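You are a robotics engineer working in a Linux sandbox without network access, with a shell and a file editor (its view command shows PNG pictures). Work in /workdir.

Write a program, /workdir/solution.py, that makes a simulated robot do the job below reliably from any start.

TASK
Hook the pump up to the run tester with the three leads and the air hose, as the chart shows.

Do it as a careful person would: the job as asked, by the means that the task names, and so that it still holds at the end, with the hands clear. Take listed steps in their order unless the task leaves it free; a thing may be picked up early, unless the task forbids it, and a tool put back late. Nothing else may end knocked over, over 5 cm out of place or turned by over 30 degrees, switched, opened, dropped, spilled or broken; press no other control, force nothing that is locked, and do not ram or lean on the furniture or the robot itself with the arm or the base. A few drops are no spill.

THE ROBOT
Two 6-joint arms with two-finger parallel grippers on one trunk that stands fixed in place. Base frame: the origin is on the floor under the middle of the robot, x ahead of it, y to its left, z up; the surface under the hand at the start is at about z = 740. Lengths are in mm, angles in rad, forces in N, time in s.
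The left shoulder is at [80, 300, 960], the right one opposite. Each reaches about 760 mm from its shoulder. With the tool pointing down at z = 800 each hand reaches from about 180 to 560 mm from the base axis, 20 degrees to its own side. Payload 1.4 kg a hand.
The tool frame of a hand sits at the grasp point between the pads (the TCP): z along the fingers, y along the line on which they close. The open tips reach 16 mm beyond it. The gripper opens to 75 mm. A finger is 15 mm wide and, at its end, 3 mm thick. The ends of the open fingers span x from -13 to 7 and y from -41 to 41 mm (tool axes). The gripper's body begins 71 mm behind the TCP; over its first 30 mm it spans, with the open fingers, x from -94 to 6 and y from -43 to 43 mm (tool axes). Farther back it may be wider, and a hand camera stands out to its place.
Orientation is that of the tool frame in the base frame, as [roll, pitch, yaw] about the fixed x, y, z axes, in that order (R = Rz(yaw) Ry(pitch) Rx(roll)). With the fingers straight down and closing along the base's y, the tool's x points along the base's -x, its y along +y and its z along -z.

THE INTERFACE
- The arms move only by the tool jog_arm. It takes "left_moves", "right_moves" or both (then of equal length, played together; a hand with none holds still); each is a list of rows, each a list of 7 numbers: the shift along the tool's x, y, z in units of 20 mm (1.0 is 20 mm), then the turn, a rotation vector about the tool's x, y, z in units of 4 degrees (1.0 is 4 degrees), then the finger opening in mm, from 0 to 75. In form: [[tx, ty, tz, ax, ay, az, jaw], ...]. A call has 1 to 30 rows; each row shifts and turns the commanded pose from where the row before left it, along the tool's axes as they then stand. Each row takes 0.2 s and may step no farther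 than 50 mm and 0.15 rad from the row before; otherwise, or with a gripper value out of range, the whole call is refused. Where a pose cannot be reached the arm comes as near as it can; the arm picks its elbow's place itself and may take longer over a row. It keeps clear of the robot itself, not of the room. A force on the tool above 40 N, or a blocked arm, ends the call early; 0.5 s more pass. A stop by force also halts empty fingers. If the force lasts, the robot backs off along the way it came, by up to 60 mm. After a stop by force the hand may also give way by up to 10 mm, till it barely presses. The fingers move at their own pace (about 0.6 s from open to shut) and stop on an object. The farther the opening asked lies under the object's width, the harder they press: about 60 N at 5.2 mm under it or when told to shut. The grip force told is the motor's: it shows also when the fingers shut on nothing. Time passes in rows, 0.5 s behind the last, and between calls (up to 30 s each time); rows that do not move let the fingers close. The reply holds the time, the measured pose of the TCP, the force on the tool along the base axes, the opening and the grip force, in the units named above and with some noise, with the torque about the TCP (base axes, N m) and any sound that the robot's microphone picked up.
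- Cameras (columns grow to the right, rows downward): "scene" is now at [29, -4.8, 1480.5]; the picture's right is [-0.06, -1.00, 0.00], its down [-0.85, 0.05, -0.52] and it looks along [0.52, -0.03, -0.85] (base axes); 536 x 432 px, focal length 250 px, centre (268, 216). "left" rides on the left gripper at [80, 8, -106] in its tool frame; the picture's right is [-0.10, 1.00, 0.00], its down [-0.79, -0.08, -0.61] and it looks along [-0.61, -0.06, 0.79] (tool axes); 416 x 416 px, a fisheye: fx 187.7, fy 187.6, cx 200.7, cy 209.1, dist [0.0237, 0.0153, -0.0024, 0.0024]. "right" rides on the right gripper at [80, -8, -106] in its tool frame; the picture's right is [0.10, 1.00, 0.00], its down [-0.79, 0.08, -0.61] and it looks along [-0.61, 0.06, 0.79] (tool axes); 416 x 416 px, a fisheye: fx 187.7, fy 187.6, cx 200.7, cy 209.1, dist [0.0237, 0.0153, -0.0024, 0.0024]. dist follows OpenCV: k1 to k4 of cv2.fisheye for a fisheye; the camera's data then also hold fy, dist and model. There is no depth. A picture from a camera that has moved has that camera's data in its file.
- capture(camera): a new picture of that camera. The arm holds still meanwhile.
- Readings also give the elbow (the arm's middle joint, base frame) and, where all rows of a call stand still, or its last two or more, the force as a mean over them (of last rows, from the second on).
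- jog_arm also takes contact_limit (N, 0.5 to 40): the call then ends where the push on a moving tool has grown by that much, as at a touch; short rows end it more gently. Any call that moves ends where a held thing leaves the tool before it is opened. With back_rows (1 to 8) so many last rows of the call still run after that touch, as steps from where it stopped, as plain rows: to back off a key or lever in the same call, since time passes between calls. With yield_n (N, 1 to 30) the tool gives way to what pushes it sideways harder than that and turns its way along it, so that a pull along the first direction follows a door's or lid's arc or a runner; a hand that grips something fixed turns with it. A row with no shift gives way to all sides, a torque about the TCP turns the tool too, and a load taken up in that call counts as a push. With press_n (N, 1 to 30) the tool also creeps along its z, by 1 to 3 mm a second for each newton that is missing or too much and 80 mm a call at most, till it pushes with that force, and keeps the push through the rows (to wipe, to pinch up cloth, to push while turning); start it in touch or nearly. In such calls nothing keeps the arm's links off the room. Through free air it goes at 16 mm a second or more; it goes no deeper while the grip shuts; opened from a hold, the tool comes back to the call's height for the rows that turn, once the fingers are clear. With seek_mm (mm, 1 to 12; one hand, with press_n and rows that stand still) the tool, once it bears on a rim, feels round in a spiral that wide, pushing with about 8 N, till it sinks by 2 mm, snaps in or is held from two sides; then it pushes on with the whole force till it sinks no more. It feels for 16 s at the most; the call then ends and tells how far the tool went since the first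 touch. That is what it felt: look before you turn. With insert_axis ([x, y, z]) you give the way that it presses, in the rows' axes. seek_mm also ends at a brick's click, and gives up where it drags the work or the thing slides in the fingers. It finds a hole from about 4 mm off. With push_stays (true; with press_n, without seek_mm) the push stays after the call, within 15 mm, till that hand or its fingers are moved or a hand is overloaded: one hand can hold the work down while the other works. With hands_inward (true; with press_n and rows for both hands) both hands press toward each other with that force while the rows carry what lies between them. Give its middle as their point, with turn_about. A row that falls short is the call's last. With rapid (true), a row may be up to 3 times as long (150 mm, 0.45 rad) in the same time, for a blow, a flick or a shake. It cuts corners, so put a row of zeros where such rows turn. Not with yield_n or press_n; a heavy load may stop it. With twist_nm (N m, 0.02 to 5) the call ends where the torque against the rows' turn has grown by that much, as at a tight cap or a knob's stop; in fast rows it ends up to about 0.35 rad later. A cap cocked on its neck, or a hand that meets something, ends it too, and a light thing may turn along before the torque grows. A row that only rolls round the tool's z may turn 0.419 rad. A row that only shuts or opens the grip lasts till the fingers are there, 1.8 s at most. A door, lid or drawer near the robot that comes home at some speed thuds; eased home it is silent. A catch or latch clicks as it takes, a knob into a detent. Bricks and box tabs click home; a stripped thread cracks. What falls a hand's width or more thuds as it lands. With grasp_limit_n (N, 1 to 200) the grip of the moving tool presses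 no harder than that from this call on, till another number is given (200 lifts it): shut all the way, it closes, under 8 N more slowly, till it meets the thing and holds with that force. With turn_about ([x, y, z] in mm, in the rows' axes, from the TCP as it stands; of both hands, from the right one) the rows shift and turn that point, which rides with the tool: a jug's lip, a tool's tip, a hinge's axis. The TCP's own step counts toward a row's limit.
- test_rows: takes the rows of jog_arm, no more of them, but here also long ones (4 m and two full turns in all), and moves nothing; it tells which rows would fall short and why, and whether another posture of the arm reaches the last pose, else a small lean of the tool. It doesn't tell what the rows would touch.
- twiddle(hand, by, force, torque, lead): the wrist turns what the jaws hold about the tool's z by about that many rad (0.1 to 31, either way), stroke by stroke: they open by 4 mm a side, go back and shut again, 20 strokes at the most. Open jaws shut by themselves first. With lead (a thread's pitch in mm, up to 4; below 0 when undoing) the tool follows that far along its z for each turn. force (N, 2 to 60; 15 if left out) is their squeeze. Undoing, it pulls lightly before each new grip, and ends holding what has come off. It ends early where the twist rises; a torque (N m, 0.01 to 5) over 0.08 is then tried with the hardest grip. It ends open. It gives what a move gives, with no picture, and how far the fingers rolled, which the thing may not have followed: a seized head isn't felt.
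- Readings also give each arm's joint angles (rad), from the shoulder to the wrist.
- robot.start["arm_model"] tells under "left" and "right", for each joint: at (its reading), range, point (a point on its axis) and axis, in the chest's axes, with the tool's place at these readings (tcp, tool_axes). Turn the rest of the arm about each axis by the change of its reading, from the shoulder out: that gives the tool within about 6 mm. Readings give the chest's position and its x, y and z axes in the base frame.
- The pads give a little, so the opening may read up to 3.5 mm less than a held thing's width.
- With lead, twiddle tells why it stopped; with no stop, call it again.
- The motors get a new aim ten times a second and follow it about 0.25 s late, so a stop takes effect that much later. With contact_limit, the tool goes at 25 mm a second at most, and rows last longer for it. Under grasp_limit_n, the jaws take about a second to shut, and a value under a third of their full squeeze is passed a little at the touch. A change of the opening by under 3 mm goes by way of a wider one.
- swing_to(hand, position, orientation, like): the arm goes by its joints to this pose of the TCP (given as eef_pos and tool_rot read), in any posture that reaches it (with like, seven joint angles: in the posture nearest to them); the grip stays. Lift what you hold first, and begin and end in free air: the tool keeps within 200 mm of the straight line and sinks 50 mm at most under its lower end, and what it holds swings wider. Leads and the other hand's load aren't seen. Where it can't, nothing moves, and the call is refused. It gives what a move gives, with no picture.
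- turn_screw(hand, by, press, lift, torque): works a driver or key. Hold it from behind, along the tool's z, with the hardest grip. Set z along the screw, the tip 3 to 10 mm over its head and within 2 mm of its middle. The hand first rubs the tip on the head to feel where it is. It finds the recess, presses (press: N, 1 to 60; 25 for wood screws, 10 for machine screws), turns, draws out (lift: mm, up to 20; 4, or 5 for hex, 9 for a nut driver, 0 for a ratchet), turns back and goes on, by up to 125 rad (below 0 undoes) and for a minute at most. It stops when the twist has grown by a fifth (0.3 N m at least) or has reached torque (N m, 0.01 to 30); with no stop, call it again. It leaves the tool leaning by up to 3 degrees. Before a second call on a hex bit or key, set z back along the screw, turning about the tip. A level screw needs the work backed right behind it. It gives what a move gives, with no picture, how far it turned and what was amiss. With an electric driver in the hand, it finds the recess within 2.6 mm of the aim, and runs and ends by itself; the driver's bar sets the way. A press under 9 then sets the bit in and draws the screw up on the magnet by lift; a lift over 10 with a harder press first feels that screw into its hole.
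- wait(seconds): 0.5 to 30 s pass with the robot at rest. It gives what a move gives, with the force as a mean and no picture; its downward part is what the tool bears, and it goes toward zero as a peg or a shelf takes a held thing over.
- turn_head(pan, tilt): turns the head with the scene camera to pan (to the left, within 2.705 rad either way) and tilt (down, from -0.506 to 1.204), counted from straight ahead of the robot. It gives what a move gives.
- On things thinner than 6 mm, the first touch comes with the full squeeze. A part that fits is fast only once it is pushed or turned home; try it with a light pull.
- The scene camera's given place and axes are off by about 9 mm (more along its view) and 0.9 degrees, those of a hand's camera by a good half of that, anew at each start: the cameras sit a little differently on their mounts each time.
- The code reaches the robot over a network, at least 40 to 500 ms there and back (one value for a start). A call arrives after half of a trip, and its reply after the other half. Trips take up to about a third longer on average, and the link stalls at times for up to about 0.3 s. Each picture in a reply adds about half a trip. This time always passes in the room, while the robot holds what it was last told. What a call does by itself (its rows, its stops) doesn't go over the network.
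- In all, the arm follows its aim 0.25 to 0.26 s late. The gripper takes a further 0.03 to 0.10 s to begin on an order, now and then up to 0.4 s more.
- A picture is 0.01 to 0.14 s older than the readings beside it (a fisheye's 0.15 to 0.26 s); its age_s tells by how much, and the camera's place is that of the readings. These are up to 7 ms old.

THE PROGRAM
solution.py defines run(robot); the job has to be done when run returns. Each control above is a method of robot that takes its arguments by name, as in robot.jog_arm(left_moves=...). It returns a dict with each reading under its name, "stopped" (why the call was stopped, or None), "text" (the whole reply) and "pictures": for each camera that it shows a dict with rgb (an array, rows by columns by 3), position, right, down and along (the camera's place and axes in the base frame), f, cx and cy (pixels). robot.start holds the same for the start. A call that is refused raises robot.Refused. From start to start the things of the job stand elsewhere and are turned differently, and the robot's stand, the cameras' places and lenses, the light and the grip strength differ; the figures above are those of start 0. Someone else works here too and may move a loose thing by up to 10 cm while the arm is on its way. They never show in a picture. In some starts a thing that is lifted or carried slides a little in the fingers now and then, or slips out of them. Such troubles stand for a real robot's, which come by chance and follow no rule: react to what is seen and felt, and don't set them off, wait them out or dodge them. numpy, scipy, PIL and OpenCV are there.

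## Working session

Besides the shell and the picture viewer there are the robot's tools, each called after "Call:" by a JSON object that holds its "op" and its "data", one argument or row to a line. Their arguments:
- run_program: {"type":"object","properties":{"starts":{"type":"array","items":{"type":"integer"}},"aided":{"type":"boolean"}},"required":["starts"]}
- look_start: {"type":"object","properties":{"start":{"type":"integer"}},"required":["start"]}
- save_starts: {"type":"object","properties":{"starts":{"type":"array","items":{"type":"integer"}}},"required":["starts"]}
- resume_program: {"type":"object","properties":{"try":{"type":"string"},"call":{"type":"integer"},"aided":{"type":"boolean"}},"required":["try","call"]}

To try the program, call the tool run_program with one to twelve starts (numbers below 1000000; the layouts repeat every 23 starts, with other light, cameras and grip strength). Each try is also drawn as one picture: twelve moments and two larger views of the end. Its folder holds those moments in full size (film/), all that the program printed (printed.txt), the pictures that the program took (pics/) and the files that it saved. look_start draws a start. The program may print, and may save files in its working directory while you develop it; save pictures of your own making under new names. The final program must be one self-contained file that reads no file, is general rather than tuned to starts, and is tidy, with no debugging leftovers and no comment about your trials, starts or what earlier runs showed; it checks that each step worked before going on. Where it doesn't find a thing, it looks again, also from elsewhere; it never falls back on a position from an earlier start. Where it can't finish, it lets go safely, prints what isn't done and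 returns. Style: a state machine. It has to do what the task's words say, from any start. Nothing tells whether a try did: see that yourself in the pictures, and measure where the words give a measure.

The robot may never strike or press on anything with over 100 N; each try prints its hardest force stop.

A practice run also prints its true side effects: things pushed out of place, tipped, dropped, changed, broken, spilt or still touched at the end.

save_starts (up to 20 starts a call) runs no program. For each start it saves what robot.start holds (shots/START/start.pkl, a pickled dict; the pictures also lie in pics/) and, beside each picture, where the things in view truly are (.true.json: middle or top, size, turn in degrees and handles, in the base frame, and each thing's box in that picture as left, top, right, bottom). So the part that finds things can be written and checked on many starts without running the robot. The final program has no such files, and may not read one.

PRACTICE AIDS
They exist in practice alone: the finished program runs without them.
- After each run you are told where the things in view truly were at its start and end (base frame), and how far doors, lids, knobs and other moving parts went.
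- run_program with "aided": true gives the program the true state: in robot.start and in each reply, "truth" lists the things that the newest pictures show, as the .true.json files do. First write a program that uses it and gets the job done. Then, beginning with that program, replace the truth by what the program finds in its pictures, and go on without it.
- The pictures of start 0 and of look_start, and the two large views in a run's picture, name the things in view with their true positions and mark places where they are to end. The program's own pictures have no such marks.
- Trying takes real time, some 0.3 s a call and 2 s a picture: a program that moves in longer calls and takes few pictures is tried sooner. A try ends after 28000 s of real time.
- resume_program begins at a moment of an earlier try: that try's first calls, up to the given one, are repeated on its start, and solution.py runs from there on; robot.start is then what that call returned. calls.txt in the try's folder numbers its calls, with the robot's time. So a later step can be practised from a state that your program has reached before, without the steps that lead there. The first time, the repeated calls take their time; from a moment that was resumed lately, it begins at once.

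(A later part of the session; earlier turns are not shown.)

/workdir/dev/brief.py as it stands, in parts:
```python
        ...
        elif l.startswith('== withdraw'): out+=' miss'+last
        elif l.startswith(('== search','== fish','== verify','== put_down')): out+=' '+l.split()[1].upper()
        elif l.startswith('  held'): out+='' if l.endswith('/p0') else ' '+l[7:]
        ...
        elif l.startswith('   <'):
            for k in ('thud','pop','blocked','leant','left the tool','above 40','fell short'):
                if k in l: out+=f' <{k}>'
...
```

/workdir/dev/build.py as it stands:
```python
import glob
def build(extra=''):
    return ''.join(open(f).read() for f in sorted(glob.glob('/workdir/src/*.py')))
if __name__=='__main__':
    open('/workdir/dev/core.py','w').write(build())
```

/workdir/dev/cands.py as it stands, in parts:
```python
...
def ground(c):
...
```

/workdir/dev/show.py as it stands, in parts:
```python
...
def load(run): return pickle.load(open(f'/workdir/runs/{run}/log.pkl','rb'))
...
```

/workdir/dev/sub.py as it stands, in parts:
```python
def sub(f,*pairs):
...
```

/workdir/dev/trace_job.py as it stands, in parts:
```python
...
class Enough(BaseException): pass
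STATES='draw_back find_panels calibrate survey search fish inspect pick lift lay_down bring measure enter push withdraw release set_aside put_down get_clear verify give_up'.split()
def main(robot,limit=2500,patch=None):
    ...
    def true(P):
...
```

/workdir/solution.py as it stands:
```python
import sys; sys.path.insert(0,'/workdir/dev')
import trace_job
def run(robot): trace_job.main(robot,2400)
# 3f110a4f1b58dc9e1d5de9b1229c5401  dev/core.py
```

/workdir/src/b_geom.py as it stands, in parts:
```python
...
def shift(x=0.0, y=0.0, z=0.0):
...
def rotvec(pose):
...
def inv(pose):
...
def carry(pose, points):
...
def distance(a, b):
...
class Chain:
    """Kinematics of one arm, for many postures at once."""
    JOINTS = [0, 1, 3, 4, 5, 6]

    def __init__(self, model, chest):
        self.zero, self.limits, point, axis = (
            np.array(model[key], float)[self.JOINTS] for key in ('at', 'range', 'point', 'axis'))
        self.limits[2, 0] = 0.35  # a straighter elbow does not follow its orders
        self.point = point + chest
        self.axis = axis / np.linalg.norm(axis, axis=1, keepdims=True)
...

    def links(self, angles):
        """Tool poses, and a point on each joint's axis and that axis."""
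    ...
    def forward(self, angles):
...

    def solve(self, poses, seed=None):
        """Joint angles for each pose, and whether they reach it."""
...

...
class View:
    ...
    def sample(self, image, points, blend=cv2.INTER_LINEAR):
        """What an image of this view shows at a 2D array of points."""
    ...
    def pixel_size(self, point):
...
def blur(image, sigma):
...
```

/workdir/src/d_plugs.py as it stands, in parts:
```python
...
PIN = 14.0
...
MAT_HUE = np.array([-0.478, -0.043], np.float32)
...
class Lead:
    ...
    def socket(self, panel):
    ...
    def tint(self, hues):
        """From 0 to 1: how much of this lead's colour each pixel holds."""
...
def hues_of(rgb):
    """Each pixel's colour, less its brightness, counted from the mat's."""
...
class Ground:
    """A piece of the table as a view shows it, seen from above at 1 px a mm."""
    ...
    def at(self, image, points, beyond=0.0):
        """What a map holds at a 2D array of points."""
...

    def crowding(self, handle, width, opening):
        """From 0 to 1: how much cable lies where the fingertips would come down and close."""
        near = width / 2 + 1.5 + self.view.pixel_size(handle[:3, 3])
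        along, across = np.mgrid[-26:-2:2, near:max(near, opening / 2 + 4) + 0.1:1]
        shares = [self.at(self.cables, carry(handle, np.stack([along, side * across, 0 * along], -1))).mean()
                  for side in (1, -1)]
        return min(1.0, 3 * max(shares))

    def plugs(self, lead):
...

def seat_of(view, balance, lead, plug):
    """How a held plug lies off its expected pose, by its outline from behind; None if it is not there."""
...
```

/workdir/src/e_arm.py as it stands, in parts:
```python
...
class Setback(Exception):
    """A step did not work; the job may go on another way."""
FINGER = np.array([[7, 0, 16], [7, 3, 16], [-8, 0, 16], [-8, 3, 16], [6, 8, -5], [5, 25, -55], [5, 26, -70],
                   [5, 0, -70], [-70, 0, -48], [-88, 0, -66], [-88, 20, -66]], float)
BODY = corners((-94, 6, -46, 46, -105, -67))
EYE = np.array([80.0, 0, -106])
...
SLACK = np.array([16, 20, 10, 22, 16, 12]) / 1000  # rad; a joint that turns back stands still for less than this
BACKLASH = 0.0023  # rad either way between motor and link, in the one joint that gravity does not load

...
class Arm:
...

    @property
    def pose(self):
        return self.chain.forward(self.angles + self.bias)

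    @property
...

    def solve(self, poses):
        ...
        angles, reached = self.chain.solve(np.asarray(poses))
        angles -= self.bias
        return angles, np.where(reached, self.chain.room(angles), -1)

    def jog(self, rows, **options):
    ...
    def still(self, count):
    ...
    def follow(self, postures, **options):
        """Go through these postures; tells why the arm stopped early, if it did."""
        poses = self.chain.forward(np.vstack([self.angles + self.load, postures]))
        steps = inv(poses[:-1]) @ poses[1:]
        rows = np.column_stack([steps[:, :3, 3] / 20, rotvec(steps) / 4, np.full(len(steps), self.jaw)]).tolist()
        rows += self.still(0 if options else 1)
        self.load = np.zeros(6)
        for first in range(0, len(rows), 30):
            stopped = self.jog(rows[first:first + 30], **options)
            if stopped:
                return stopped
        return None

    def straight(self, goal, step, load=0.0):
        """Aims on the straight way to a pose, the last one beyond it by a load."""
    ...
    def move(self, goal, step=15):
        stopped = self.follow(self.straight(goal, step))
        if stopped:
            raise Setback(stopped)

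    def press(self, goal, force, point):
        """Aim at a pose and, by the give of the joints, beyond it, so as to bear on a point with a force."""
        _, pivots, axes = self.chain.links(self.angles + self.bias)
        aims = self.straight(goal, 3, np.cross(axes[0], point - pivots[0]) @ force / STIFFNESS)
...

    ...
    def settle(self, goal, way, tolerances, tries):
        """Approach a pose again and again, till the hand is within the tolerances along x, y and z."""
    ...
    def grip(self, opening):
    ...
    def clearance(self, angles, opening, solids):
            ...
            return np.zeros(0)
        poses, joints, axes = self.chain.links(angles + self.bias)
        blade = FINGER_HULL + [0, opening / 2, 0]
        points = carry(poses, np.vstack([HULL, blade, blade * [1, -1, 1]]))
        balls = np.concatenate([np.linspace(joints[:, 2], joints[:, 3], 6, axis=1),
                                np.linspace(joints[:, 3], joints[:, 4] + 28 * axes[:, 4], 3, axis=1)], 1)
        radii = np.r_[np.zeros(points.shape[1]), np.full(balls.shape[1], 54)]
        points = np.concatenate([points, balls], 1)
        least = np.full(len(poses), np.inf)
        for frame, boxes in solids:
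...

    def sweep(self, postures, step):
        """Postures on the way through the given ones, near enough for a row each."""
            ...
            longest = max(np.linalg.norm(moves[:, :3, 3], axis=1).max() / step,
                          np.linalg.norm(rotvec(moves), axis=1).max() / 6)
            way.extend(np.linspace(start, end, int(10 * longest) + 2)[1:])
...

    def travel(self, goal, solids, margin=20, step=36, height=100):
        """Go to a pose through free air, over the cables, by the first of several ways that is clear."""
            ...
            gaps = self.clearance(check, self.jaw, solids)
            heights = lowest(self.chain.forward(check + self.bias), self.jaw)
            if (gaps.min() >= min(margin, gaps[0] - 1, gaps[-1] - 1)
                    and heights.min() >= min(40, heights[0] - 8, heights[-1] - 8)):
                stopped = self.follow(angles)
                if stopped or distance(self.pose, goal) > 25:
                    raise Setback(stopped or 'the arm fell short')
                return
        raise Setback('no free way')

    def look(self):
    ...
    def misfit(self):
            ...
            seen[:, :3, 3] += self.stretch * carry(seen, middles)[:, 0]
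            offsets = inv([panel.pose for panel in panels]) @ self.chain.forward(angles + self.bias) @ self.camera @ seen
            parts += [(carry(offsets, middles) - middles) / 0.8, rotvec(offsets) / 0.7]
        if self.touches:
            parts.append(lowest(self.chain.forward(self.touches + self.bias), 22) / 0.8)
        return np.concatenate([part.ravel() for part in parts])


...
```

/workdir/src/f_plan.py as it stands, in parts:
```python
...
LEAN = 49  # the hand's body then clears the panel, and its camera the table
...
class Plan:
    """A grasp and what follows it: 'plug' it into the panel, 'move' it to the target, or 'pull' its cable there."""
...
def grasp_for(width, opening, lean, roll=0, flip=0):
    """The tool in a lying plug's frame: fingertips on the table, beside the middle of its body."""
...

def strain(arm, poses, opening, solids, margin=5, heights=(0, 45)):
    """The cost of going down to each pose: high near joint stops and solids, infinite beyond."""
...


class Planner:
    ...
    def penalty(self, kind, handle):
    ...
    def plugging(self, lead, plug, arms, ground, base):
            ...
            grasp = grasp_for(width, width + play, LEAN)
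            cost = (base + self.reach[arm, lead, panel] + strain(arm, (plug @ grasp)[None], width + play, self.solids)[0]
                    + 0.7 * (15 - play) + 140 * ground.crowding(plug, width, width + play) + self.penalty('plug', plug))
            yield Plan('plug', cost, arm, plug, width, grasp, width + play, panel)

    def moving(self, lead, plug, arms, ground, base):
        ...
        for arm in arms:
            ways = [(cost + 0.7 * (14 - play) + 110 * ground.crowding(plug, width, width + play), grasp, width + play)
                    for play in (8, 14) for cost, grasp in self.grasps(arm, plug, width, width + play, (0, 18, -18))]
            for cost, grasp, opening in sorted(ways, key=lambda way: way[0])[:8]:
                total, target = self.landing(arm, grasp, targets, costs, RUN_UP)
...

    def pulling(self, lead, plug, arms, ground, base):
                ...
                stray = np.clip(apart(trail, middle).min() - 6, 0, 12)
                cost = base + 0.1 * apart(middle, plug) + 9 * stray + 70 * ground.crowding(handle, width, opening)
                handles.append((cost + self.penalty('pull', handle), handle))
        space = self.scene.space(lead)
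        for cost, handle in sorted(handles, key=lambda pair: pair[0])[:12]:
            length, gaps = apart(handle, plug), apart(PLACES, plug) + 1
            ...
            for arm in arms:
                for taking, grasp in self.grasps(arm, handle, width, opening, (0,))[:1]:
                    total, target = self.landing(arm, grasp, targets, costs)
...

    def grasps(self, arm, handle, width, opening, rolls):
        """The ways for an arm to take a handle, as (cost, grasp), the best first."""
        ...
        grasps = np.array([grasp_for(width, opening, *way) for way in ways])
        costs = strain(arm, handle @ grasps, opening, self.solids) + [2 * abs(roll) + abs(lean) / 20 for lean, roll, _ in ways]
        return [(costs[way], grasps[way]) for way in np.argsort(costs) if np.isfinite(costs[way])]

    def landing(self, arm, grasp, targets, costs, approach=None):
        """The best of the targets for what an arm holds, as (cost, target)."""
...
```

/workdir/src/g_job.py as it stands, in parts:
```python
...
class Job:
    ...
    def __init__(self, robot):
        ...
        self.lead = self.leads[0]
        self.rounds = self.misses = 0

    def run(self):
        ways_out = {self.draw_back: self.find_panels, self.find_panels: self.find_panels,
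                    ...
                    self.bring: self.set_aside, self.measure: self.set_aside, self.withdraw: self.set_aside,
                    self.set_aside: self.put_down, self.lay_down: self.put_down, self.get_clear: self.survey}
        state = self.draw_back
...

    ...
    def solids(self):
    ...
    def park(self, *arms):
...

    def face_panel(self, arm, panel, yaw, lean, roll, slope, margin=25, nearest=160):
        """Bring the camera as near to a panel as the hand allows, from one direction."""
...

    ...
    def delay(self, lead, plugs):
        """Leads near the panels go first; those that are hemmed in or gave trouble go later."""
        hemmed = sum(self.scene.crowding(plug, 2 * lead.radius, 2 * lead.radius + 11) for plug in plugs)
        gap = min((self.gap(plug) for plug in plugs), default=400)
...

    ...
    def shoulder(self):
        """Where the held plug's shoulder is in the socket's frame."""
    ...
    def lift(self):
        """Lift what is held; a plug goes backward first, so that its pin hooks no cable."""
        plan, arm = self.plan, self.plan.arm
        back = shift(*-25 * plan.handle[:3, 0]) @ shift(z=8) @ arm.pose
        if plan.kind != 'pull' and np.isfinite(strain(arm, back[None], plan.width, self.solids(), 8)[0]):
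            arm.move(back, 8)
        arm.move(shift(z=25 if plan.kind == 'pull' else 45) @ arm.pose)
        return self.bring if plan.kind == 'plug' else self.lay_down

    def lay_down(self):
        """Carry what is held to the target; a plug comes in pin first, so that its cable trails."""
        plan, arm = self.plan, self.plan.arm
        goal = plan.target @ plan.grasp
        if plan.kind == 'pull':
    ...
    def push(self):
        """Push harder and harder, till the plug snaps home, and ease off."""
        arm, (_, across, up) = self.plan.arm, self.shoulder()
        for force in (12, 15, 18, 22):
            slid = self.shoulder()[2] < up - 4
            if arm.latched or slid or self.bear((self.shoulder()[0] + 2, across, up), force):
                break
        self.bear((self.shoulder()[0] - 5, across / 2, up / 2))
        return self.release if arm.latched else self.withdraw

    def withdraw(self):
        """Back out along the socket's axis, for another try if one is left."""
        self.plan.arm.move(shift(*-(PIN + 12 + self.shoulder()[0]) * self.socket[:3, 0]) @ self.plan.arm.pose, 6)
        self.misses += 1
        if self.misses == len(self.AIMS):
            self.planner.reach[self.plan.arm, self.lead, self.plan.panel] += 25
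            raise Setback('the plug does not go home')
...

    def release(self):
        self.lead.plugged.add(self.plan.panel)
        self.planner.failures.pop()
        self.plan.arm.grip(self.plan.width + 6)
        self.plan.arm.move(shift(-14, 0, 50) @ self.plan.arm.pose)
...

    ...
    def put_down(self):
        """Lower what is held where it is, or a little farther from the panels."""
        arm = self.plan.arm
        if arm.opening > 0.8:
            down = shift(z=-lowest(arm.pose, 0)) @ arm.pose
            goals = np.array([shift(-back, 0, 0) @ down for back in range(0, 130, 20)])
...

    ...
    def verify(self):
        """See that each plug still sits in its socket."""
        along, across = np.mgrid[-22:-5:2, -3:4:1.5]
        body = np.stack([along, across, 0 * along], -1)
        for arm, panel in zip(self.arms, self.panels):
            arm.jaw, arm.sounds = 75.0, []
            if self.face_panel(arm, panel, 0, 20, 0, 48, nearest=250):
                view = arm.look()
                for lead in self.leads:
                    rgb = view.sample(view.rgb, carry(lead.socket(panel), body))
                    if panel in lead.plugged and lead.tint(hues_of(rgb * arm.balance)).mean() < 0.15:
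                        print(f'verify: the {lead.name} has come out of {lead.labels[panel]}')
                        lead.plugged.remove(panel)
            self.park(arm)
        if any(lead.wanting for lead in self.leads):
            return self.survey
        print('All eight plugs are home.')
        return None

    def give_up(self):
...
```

```bash
cd /workdir/dev; cp -r ../src src_v4; cat sub.py mk.sh; cat > ed28.py <<'E'
from sub import sub
sub('src/b_geom.py',
("""    def solve(self, poses, seed=None):""",
'''    def sag(self, angles):
        """How much more than usual the arm's weight bends shoulder and elbow, unnoticed by the motors."""
        poses, points, axes = self.links(angles)
        levers = np.cross(carry(poses, [[-15, 0, -90]]) - points, axes)[..., 2]
        return (self.GIVE * (levers - self.USUAL_LEVERS)).reshape(np.shape(angles))

    def solve(self, poses, seed=None):'''),
("""    JOINTS = [0, 1, 3, 4, 5, 6]
""","""    JOINTS = [0, 1, 3, 4, 5, 6]
    GIVE = np.array([0, 4e-5, 3e-5, 0, 0, 0])  # rad for each mm of the hand's lever
    USUAL_LEVERS = np.array([0, 330, 200, 0, 0, 0])
"""))
sub('src/e_arm.py',
("""BACKLASH = 0.0023""","""TUG = 10  # N; a cable that holds back harder would loosen plugs or drag the pump
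BACKLASH = 0.0023"""),
("""    @property
    def pose(self):
        return self.chain.forward(self.angles + self.bias)
""",'''    def true(self, angles):
        """The joints' true angles at these readings."""
        return angles + self.bias + self.chain.sag(angles)

    @property
    def pose(self):
        return self.chain.forward(self.true(self.angles))
'''),
("""        angles -= self.bias
""","""        angles -= self.bias + self.chain.sag(angles - self.bias)
"""),
("""        poses = self.chain.forward(np.vstack([self.angles + self.load, postures]))
        steps = inv(poses[:-1]) @ poses[1:]
        rows = np.column_stack([steps[:, :3, 3] / 20, rotvec(steps) / 4, np.full(len(steps), self.jaw)]).tolist()
        rows += self.still(0 if options else 1)
        self.load = np.zeros(6)
        for first in range(0, len(rows), 30):
            stopped = self.jog(rows[first:first + 30], **options)
            if stopped:
                return stopped
        return None
""",'''        stopped = None
        while len(postures) and not stopped:
            start, self.load = self.angles + self.load, np.zeros(6)
            postures = np.vstack([self.sweep([start, postures[0]], 46, 8), *postures[1:]])
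            poses, postures = self.chain.forward(np.vstack([start, postures[:29]])), postures[29:]
            steps = inv(poses[:-1]) @ poses[1:]
            rows = np.column_stack([steps[:, :3, 3] / 20, rotvec(steps) / 4, np.full(len(steps), self.jaw)]).tolist()
            stopped = self.jog(rows + self.still(0 if options else 1), **options)
        return stopped

    def haul(self, postures):
        """Follow the postures slowly, as long as the cable follows; a single stop may be the joints' friction."""
        stopped, place = self.follow(postures, contact_limit=TUG), None
        while stopped and 'as was asked' in stopped:
            if place is not None and distance(place, self.pose) < 20:
                return 'the cable is caught'
            place = self.pose
            postures = postures[np.abs(postures - self.angles).sum(1).argmin():]
            stopped = self.follow(postures, contact_limit=TUG)
        return stopped

    def go(self, postures):
        stopped = self.follow(postures) if self.jaw else self.haul(postures)
        if stopped:
            raise Setback(stopped)
'''),
("""        stopped = self.follow(self.straight(goal, step))
        if stopped:
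            raise Setback(stopped)
""","""        self.go(self.straight(goal, step))
"""),
("self.chain.links(self.angles + self.bias)","self.chain.links(self.true(self.angles))"),
("""self.chain.links(angles + self.bias)""","""self.chain.links(self.true(angles))"""),
("""        balls = np.concatenate([np.linspace(joints[:, 2], joints[:, 3], 6, axis=1),
                                np.linspace(joints[:, 3], joints[:, 4] + 28 * axes[:, 4], 3, axis=1)], 1)
        radii = np.r_[np.zeros(points.shape[1]), np.full(balls.shape[1], 54)]
        points = np.concatenate([points, balls], 1)
""","""        forearm = np.linspace(joints[:, 2], joints[:, 3], 6, axis=1)
        motor = np.linspace(joints[:, 4], joints[:, 4] + 40 * self.side * axes[:, 4], 3, axis=1)
        radii = np.repeat([0, 52, 38], [part.shape[1] for part in (points, forearm, motor)])
        points = np.concatenate([points, forearm, motor], 1)
"""),
("def sweep(self, postures, step):","def sweep(self, postures, step, degrees=6):"),
("axis=1).max() / 6)","axis=1).max() / degrees)"),
("self.chain.forward(check + self.bias)","self.chain.forward(self.true(check))"),
("""                stopped = self.follow(angles)
                if stopped or distance(self.pose, goal) > 25:
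                    raise Setback(stopped or 'the arm fell short')
                return
""","""                self.go(angles)
                if distance(self.pose, goal) > 15:
                    self.move(goal)
                if distance(self.pose, goal) > 25:
                    raise Setback('the arm fell short')
                return
"""),
("""            offsets = inv([panel.pose for panel in panels]) @ self.chain.forward(angles + self.bias) @ self.camera @ seen
""","""            eyes = self.chain.forward(self.true(angles)) @ self.camera
            offsets = inv([panel.pose for panel in panels]) @ eyes @ seen
"""),
("self.chain.forward(self.touches + self.bias)","self.chain.forward(self.true(np.array(self.touches)))"),
("""BODY = corners""","""EDGES = np.linspace(FINGER[[0, 2]], FINGER[[7, 8]], 50).reshape(-1, 3)
BODY = corners"""),
)
sub('src/d_plugs.py',
('''    def crowding(self, handle, width, opening):
        """From 0 to 1: how much cable lies where the fingertips would come down and close."""
        near = width / 2 + 1.5 + self.view.pixel_size(handle[:3, 3])
        along, across = np.mgrid[-26:-2:2, near:max(near, opening / 2 + 4) + 0.1:1]
        shares = [self.at(self.cables, carry(handle, np.stack([along, side * across, 0 * along], -1))).mean()
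                  for side in (1, -1)]
        return min(1.0, 3 * max(shares))
''','''    def crowding(self, handle, width, opening, span):
        """From 0 to 1: how plainly a cable lies where fingertips that span a handle would come down and close."""
        near = width / 2 + 1.5 + self.view.pixel_size(handle[:3, 3])
        along, across = np.mgrid[span[0] - 2:span[1] + 2, near:max(near + 2, opening / 2 + 4) + 0.1]
        shares = [self.at(self.cables, carry(handle, np.stack([along, side * across, 0 * along], -1))) for side in (1, -1)]
        return np.clip(2 * max(blur(share, 1.5).max() for share in shares) - 0.35, 0, 1)
'''),
('''def seat_of(view''','''def gap_of(view, balance, lead, socket):
    """How far a plug stands out of a socket, by its front edge as seen from above; None if it is not there."""
    x, y = np.mgrid[-22:14:0.25, -3:4:1.5]
    rgb = view.sample(view.rgb, carry(socket, np.stack([x, y, 0 * x], -1))) * balance
    if lead.tint(hues_of(rgb))[x < -5].mean() < 0.15:
        return None
    colour = blur((rgb[..., [0, 2]] - rgb[..., 1:2]) @ np.add(lead.hue, MAT_HUE), 4).mean(1)
    edge = x[40 + np.diff(colour[40:]).argmin(), 0]
    return 0.9 * lead.radius - lead.outline[0][np.argmax(lead.outline[1])] - edge


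def seat_of(view'''))
sub('src/f_plan.py',
('''def strain(arm''','''def span_of(grasp, width):
    """From where to where along a lying handle the fingers are low enough to pinch a cable that crosses it."""
    edges = carry(grasp, EDGES)
    low = edges[edges[:, 2] < 15 - width / 2, 0]
    return low.min(), low.max()


def strain(arm'''),
("""            cost = (base + self.reach[arm, lead, panel] + strain(arm, (plug @ grasp)[None], width + play, self.solids)[0]
                    + 0.7 * (15 - play) + 140 * ground.crowding(plug, width, width + play) + self.penalty('plug', plug))
""","""            cost = (base + self.reach[arm, lead, panel] + strain(arm, (plug @ grasp)[None], width + play, self.solids)[0]
                    + 260 * ground.crowding(plug, width, width + play, span_of(grasp, width))
                    + 0.7 * (15 - play) + self.penalty('plug', plug))
"""),
("""            ways = [(cost + 0.7 * (14 - play) + 110 * ground.crowding(plug, width, width + play), grasp, width + play)
                    for play in (8, 14) for cost, grasp in self.grasps(arm, plug, width, width + play, (0, 18, -18))]
""","""            ways = [(cost + 0.7 * (14 - play), grasp, width + play) for play in (8, 14)
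                    for cost, grasp in self.grasps(arm, plug, width, width + play, (0, 18, -18), ground)]
"""),
("70 * ground.crowding(handle, width, opening)\n                handles.append((cost + self.penalty('pull', handle), handle))","self.penalty('pull', handle)\n                handles.append((cost + 100 * ground.crowding(handle, width, opening, (-20, -4)), cost, handle))"),
("for cost, handle in sorted(handles, key=lambda pair: pair[0])[:12]:","for _, cost, handle in sorted(handles, key=lambda entry: entry[0])[:12]:"),
("self.grasps(arm, handle, width, opening, (0,))","self.grasps(arm, handle, width, opening, (0,), ground)"),
("def grasps(self, arm, handle, width, opening, rolls):","def grasps(self, arm, handle, width, opening, rolls, ground):"),
("""        costs = strain(arm, handle @ grasps, opening, self.solids) + [2 * abs(roll) + abs(lean) / 20 for lean, roll, _ in ways]
""","""        costs = strain(arm, handle @ grasps, opening, self.solids)
        costs += [2 * abs(roll) + abs(lean) / 20 + 190 * ground.crowding(handle, width, opening, span_of(grasp, width))
                  for (lean, roll, _), grasp in zip(ways, grasps)]
"""))
sub('src/g_job.py',
("self.set_aside: self.put_down, self.lay_down: self.put_down, self.get_clear: self.survey}",
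 "self.lift: self.put_down, self.lay_down: self.put_down, self.set_aside: self.put_down,\n                    self.get_clear: self.survey}"),
("        self.rounds = self.misses = 0\n","        self.rounds = self.misses = 0\n        self.reseated = []\n"),
("self.scene.crowding(plug, 2 * lead.radius, 2 * lead.radius + 11)","self.scene.crowding(plug, 2 * lead.radius, 2 * lead.radius + 11, (-30, -6))"),
('''    def face_panel(''','''    def move_to_first(self, arm, goals, margin, step=15):
        """Go straight to the first of these poses that the arm reaches in the clear, if there is one."""
        able = np.isfinite(strain(arm, np.array(goals), arm.opening, self.solids(), margin, (0,)))
        if able.any():
            arm.move(goals[able.argmax()], step)

    def face_panel('''),
('''        """Lift what is held; a plug goes backward first, so that its pin hooks no cable."""
        plan, arm = self.plan, self.plan.arm
        back = shift(*-25 * plan.handle[:3, 0]) @ shift(z=8) @ arm.pose
        if plan.kind != 'pull' and np.isfinite(strain(arm, back[None], plan.width, self.solids(), 8)[0]):
            arm.move(back, 8)
        arm.move(shift(z=25 if plan.kind == 'pull' else 45) @ arm.pose)
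''','''        """Lift what is held; a plug goes backward first, so that its pin hooks no cable.

        A loose lead is drawn away from the panels before it is turned round, lest its cable be laid over them.
        """
        plan, arm = self.plan, self.plan.arm
        if plan.kind != 'pull':
            self.move_to_first(arm, [shift(*-25 * plan.handle[:3, 0]) @ shift(z=8) @ arm.pose], 8, 8)
        arm.move(shift(z=25 if plan.kind == 'pull' else 45) @ arm.pose)
        if plan.kind == 'move' and not self.lead.plugged and plan.handle[:3, 0] @ plan.target[:3, 0] < 0.3:
            backs = np.linspace(max(0, 200 - self.gap(plan.handle)), 0, 5)
            self.move_to_first(arm, [shift(-back, 0, 20) @ arm.pose for back in backs], 15)
'''),
('''        arm, (_, across, up) = self.plan.arm, self.shoulder()
        for force in (12, 15, 18, 22):
''','''        arm, (_, across, up) = self.plan.arm, self.shoulder()
        snapped = self.plan.panel in self.lead.plugged
        for force in (8, 15) if snapped else (12, 15, 18, 22):
'''),
('''        return self.release if arm.latched else self.withdraw
''','''        if snapped or arm.latched:
            return self.release
        depth, _, up = self.shoulder()
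        return self.regrip if depth > 1.5 and up > -3.5 and self.misses + 1 < len(self.AIMS) else self.withdraw

    def regrip(self):
        """Take a fresh hold of a plug that sticks in its socket, so that the fingertips stay off the panel."""
        plan, arm = self.plan, self.plan.arm
        self.misses += 1
        arm.grip(plan.width + 9)
        plan.grasp = self.hold = grasp_for(plan.width, 0, LEAN)
        arm.move(self.socket @ shift(-7) @ self.hold, 5)
        arm.grip(0)
        if arm.opening < plan.width - 4.5:
            raise Setback('the plug is not between the fingers')
        return self.push
'''),
('''        self.plan.arm.move(shift(*-(PIN + 12 + self.shoulder()[0]) * self.socket[:3, 0]) @ self.plan.arm.pose, 6)
''','''        arm = self.plan.arm
        arm.follow(arm.straight(shift(*-(PIN + 12 + self.shoulder()[0]) * self.socket[:3, 0]) @ arm.pose, 6))
'''),
("self.planner.reach[self.plan.arm, self.lead, self.plan.panel] += 25","self.planner.reach[arm, self.lead, self.plan.panel] += 25"),
("        self.planner.failures.pop()\n","        self.planner.failures = [entry for entry in self.planner.failures if entry[1] is not self.plan.handle]\n"),
('''        """See that each plug still sits in its socket."""
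        along, across = np.mgrid[-22:-5:2, -3:4:1.5]
        body = np.stack([along, across, 0 * along], -1)
        for arm, panel in zip(self.arms, self.panels):
            arm.jaw, arm.sounds = 75.0, []
            if self.face_panel(arm, panel, 0, 20, 0, 48, nearest=250):
                view = arm.look()
                for lead in self.leads:
                    rgb = view.sample(view.rgb, carry(lead.socket(panel), body))
                    if panel in lead.plugged and lead.tint(hues_of(rgb * arm.balance)).mean() < 0.15:
                        print(f'verify: the {lead.name} has come out of {lead.labels[panel]}')
                        lead.plugged.remove(panel)
            self.park(arm)
        if any(lead.wanting for lead in self.leads):
            return self.survey
        print('All eight plugs are home.')
        return None
''','''        """See that each plug still sits in its socket, and as deep as its neighbours."""
        self.proud = []
        for arm, panel in zip(self.arms, self.panels):
            arm.jaw, arm.sounds = 75.0, []
            if self.face_panel(arm, panel, 0, 20, 0, 48, nearest=250):
                view = arm.look()
                gaps = {lead: gap_of(view, arm.balance, lead, lead.socket(panel))
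                        for lead in self.leads if panel in lead.plugged}
                for lead, gap in gaps.items():
                    if gap is None:
                        print(f'verify: the {lead.name} has come out of {lead.labels[panel]}')
                        lead.plugged.remove(panel)
                    elif gap > np.percentile([other for other in gaps.values() if other is not None], 25) + 1.7:
                        self.proud.append((lead, panel))
            self.park(arm)
        self.proud = [plug for plug in self.proud if plug not in self.reseated]
        if any(lead.wanting for lead in self.leads):
            return self.survey
        if self.proud:
            return self.reseat
        print('All eight plugs are home.')
        return None

    def reseat(self):
        """Go to a plug that a tug on its cable has drawn out a little, to press it home again."""
        self.reseated.append(self.proud[0])
        self.lead, panel = self.proud[0]
        arm = min(self.arms, key=lambda arm: self.planner.reach[arm, self.lead, panel])
        width, self.socket = 2 * self.lead.radius, self.lead.socket(panel)
        self.plan = Plan('plug', 0, arm, self.socket, width, grasp_for(width, 0, LEAN), width + 9, panel)
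        goal = self.socket @ shift(-7) @ self.plan.grasp
        arm.jaw = self.plan.opening
        arm.travel(shift(-14, 0, 55) @ goal, self.solids())
        arm.settle(shift(z=20) @ goal, np.array([0, 0, -15]), (2.5, 1.5, 4), 3)
        return self.regrip
'''),
("        self.reseated = []\n","        self.proud, self.reseated = [], []\n"))
E
python3 ed28.py; sed -i 's/ withdraw release / regrip reseat withdraw release /' trace_job.py; sed -i "s/'== put_down'))/'== put_down','== regrip','== reseat'))/; s/'above 40','fell short'/'passed its limit','out of reach'/" brief.py; grep -n "bias" ../src/*.py | cut -c1-150; ./mk.sh 420; cat > t71.py <<'E'
from show import *
R=pickle.load(open('t67.pkl','rb'))
for w in(13,16): print(w,[(l,f,np.round(span_of(grasp_for(w,w+11,l,0,f),w))) for l in(49,0,25,-20) for f in(0,180)])
print(np.round(span_of(grasp_for(4,20,0,0,0),4)),np.round(span_of(grasp_for(13,21,0,18,0),13)))
import types
for r in R:
    g=types.SimpleNamespace(view=types.SimpleNamespace(pixel_size=lambda p:r['px']),cables=r['cab'],at=lambda im,p:cv2.remap(im,np.stack([p[...,1]+30,p[...,0]+50],-1).astype('f4'),None,cv2.INTER_LINEAR))
    r['new']=Ground.crowding(g,np.eye(4),r['w'],r['op'],span_of(grasp_for(r['w'],r['op'],49),r['w']))
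v=np.array([r['new'] for r in R]); print(np.histogram(v,[0,.01,.05,.1,.2,.4,.7,1.01])[0])
E
python3 t71.py
```

```text
def sub(f,*pairs):
    f='/workdir/'+f; s=open(f).read()
    for a,b in pairs:
        assert s.count(a)==1,(f,a,s.count(a)); s=s.replace(a,b)
    open(f,'w').write(s)
#!/bin/bash
cd /workdir; python3 dev/build.py
cat > solution.py <<F
import sys; sys.path.insert(0,'/workdir/dev')
import trace_job
def run(robot): trace_job.main(robot,${1:-2500})
F
echo "# $(md5sum dev/core.py)" >> solution.py
../src/e_arm.py:53:        self.fit, self.bias, self.stretch = fit, np.radians(fit[:6]), fit[12] / 100
../src/e_arm.py:69:        return angles + self.bias + self.chain.sag(angles)
../src/e_arm.py:82:        angles -= self.bias + self.chain.sag(angles - self.bias)
13 [(49, 0, array([-32.,  -7.])), (49, 180, array([-17.,   8.])), (0, 0, array([-19.,  10.])), (0, 180, array([-34.,  -5.])), (25, 0, array([-25.,  -2.])), (25, 180, array([-22.,   1.])), (-20, 0, array([-19.,  25.])), (-20, 180, array([-49.,  -5.]))]
16 [(49, 0, array([-32.,  -7.])), (49, 180, array([-17.,   8.])), (0, 0, array([-19.,  10.])), (0, 180, array([-34.,  -5.])), (25, 0, array([-25.,  -2.])), (25, 180, array([-22.,   1.])), (-20, 0, array([-19.,  25.])), (-20, 180, array([-49.,  -5.]))]
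[-19.  10.] [-19.   6.]
[205   0   0   0   0   1  37]
```

```bash
cd /workdir && wc -l src/*.py && cat solution.py | head -40 && cat dev/mk.sh && cat dev/trace_job.py
```

```text
   16 src/a_head.py
  180 src/b_geom.py
   83 src/c_panel.py
  229 src/d_plugs.py
  296 src/e_arm.py
  168 src/f_plan.py
  514 src/g_job.py
   72 src/y_faces.py
    4 src/z_run.py
 1562 total
import sys; sys.path.insert(0,'/workdir/dev')
import trace_job
def run(robot): trace_job.main(robot,420)
# dd89fe67a71ddc28bfa65543de9809cb  dev/core.py
#!/bin/bash
cd /workdir; python3 dev/build.py
cat > solution.py <<F
import sys; sys.path.insert(0,'/workdir/dev')
import trace_job
def run(robot): trace_job.main(robot,${1:-2500})
F
echo "# $(md5sum dev/core.py)" >> solution.py
"dev wrapper: runs core.Job with logging"
from harness import *
import core, copy
from core import *
def slim(v):
    w=copy.copy(v); w.rgb=v.rgb.astype('u1'); w.free=v.free.astype('u1'); return w
class Enough(BaseException): pass
STATES='draw_back find_panels calibrate survey search fish inspect pick lift lay_down bring measure enter push regrip reseat withdraw release set_aside put_down get_clear verify give_up'.split()
def main(robot,limit=2500,patch=None):
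    sys.stdout=open('out.txt','w',buffering=1); spy=Spy(robot); log=[]; t0=time.time(); job=Job(spy); cur=['']; last={}
    if patch: patch(job,spy)
    def pl(p): return f"{p.kind} {p.arm.name} cost {p.cost:.0f} plug {pstr(p.handle)} open {p.opening} lean {np.degrees(np.arcsin(p.grasp[0,2])):.0f} gx {p.grasp[0,3]:.1f} -> {pstr(p.target) if p.target is not None else job.lead.labels[p.panel]}" if p else 'None'
    def true(P):
        c=(P@shift(-12))[:3,3]; T=[t for t in spy.truth if 'plug' in t['name'] and job.lead.name.split()[0].replace('air','hose') in t['name']]
        if not T: return ''
        t=min(T,key=lambda t:np.linalg.norm(np.array(t['centre'])-c))
        return f"true d {np.array(t['centre'])-c} z {t['centre'][2]} yaw {t.get('yaw')} tilt {t.get('tilt')}"
    def wrap(cls,name,after=None,state=False):
        f=getattr(cls,name)
        def g(*a,**k):
            if state and name=='survey' and spy.t>limit: raise Enough()
            if state: cur[0]=name; print(f'== {name} #{spy.n} t={spy.t:.0f} real={time.time()-t0:.0f}',job.lead.name)
            try: r=f(*a,**k)
            except Exception as e:
                if state and not isinstance(e,Setback): traceback.print_exc(file=sys.stdout)
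                raise
            if after: after(r,*a)
            return r
        g.__name__=name; setattr(cls,name,g)
    def keep(v,who):
        log.append(dict(tag=cur[0],view=slim(v),who=who,n=spy.n,truth=spy.truth,lead=job.lead.name,plan=job.plan and {k:(job.panels.index(x) if k=='panel' and x else x) for k,x in vars(job.plan).items() if k!='arm'},
             panels=[p.pose for p in job.panels],arms=[dict(camera=a.camera,bias=a.bias,fit=a.fit,pose=a.pose,angles=a.angles,balance=a.balance,opening=a.opening) for a in job.arms],plugged=[[job.panels.index(p) for p in l.plugged] for l in job.leads],failures=job.planner and list(job.planner.failures)))
    wrap(Arm,'look',lambda r,s:keep(r,s.name)); wrap(Job,'look_over',lambda r,s:keep(r,'scene'))
    after=dict(
      calibrate=lambda r,s:[print(' ',a.name,len(a.sightings),a.fit,pstr(p.pose),np.abs(a.tip_errors()).max(1),'misfit %.1f'%np.abs(a.misfit()).max()) for a,p in zip(s.arms,s.panels)],
      survey=lambda r,s:r==s.inspect and print('  aim',s.lead.name,pstr(s.aim[1]),s.aim[0].name),
      search=lambda r,s:r==s.inspect and print('  aim',s.lead.name,pstr(s.aim[1]),s.aim[0].name),
      inspect=lambda r,s:(print('  plan',pl(s.plan)),print('  ',true(s.plan.handle))), fish=lambda r,s:print('  plan',pl(s.plan)),
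      pick=lambda r,s:print('  opening',s.plan.arm.opening,'grasp',pstr(s.plan.grasp)),
      set_aside=lambda r,s:s.plan.target is not None and print('  aside',pstr(s.plan.target)),
      measure=lambda r,s:print('  socket',pstr(s.socket),'d',(s.socket-s.lead.socket(s.plan.panel))[:3,3],true(s.held())))
    for n in STATES: wrap(Job,n,after.get(n),True)
    wrap(core,'seat_of',lambda r,*a:print('  held','None' if r is None else 'z%.1f/p%.0f'%((r@shift(-12))[2,3],rotvec(r)[1])))
    wrap(Panel,'align',lambda r,*a:cur[0]=='measure' and print('  match %.2f'%r[1]))
    wrap(Arm,'touch_down',lambda r,s,goal:(last.update(goal=goal),print('  touch',(s.pose-goal)[:3,3],rotvec(inv(goal)@s.pose))))
    wrap(Arm,'press',lambda r,s,*a:cur[0]=='pick' and print('  pressed',(s.pose-last['goal'])[:3,3]))
    wrap(Arm,'grip',lambda r,s,*a:cur[0]=='pick' and print('  grip',a,s.opening,spy.last[s.name+'_grasp_force'],(s.pose-last['goal'])[:3,3],spy.last[s.name+'_force']))
    wrap(Arm,'approach',lambda r,s,g,w:print('   settled',pstr(inv(job.socket)@job.held())) if cur[0]=='enter' else print('   came',(s.pose-g)[:3,3]))
    wrap(Job,'bear',lambda r,s,sh,F=0:print('   #%d bear'%spy.n,np.array(sh),F,'->',pstr(inv(job.socket)@job.held()),spy.last[s.plan.arm.name+'_force'],s.plan.arm.opening,s.plan.arm.sounds))
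    try: job.run()
    except Enough: print('time cap')
    except Exception: traceback.print_exc(file=sys.stdout)
    finally:
        msg=f"real {time.time()-t0:.0f} t {spy.t:.0f} calls {spy.n} pics {spy.npic} plugged {[len(l.plugged) for l in job.leads]} setbacks {[l.setbacks for l in job.leads]} rounds {job.rounds}"
        print(msg); pickle.dump(log,open('log.pkl','wb')); pickle.dump(({a:b for a,b in robot.start.items() if a!='pictures'},spy.log),open('calls.pkl','wb')); sys.stdout.close(); sys.stdout=sys.__stdout__; print(msg)
```

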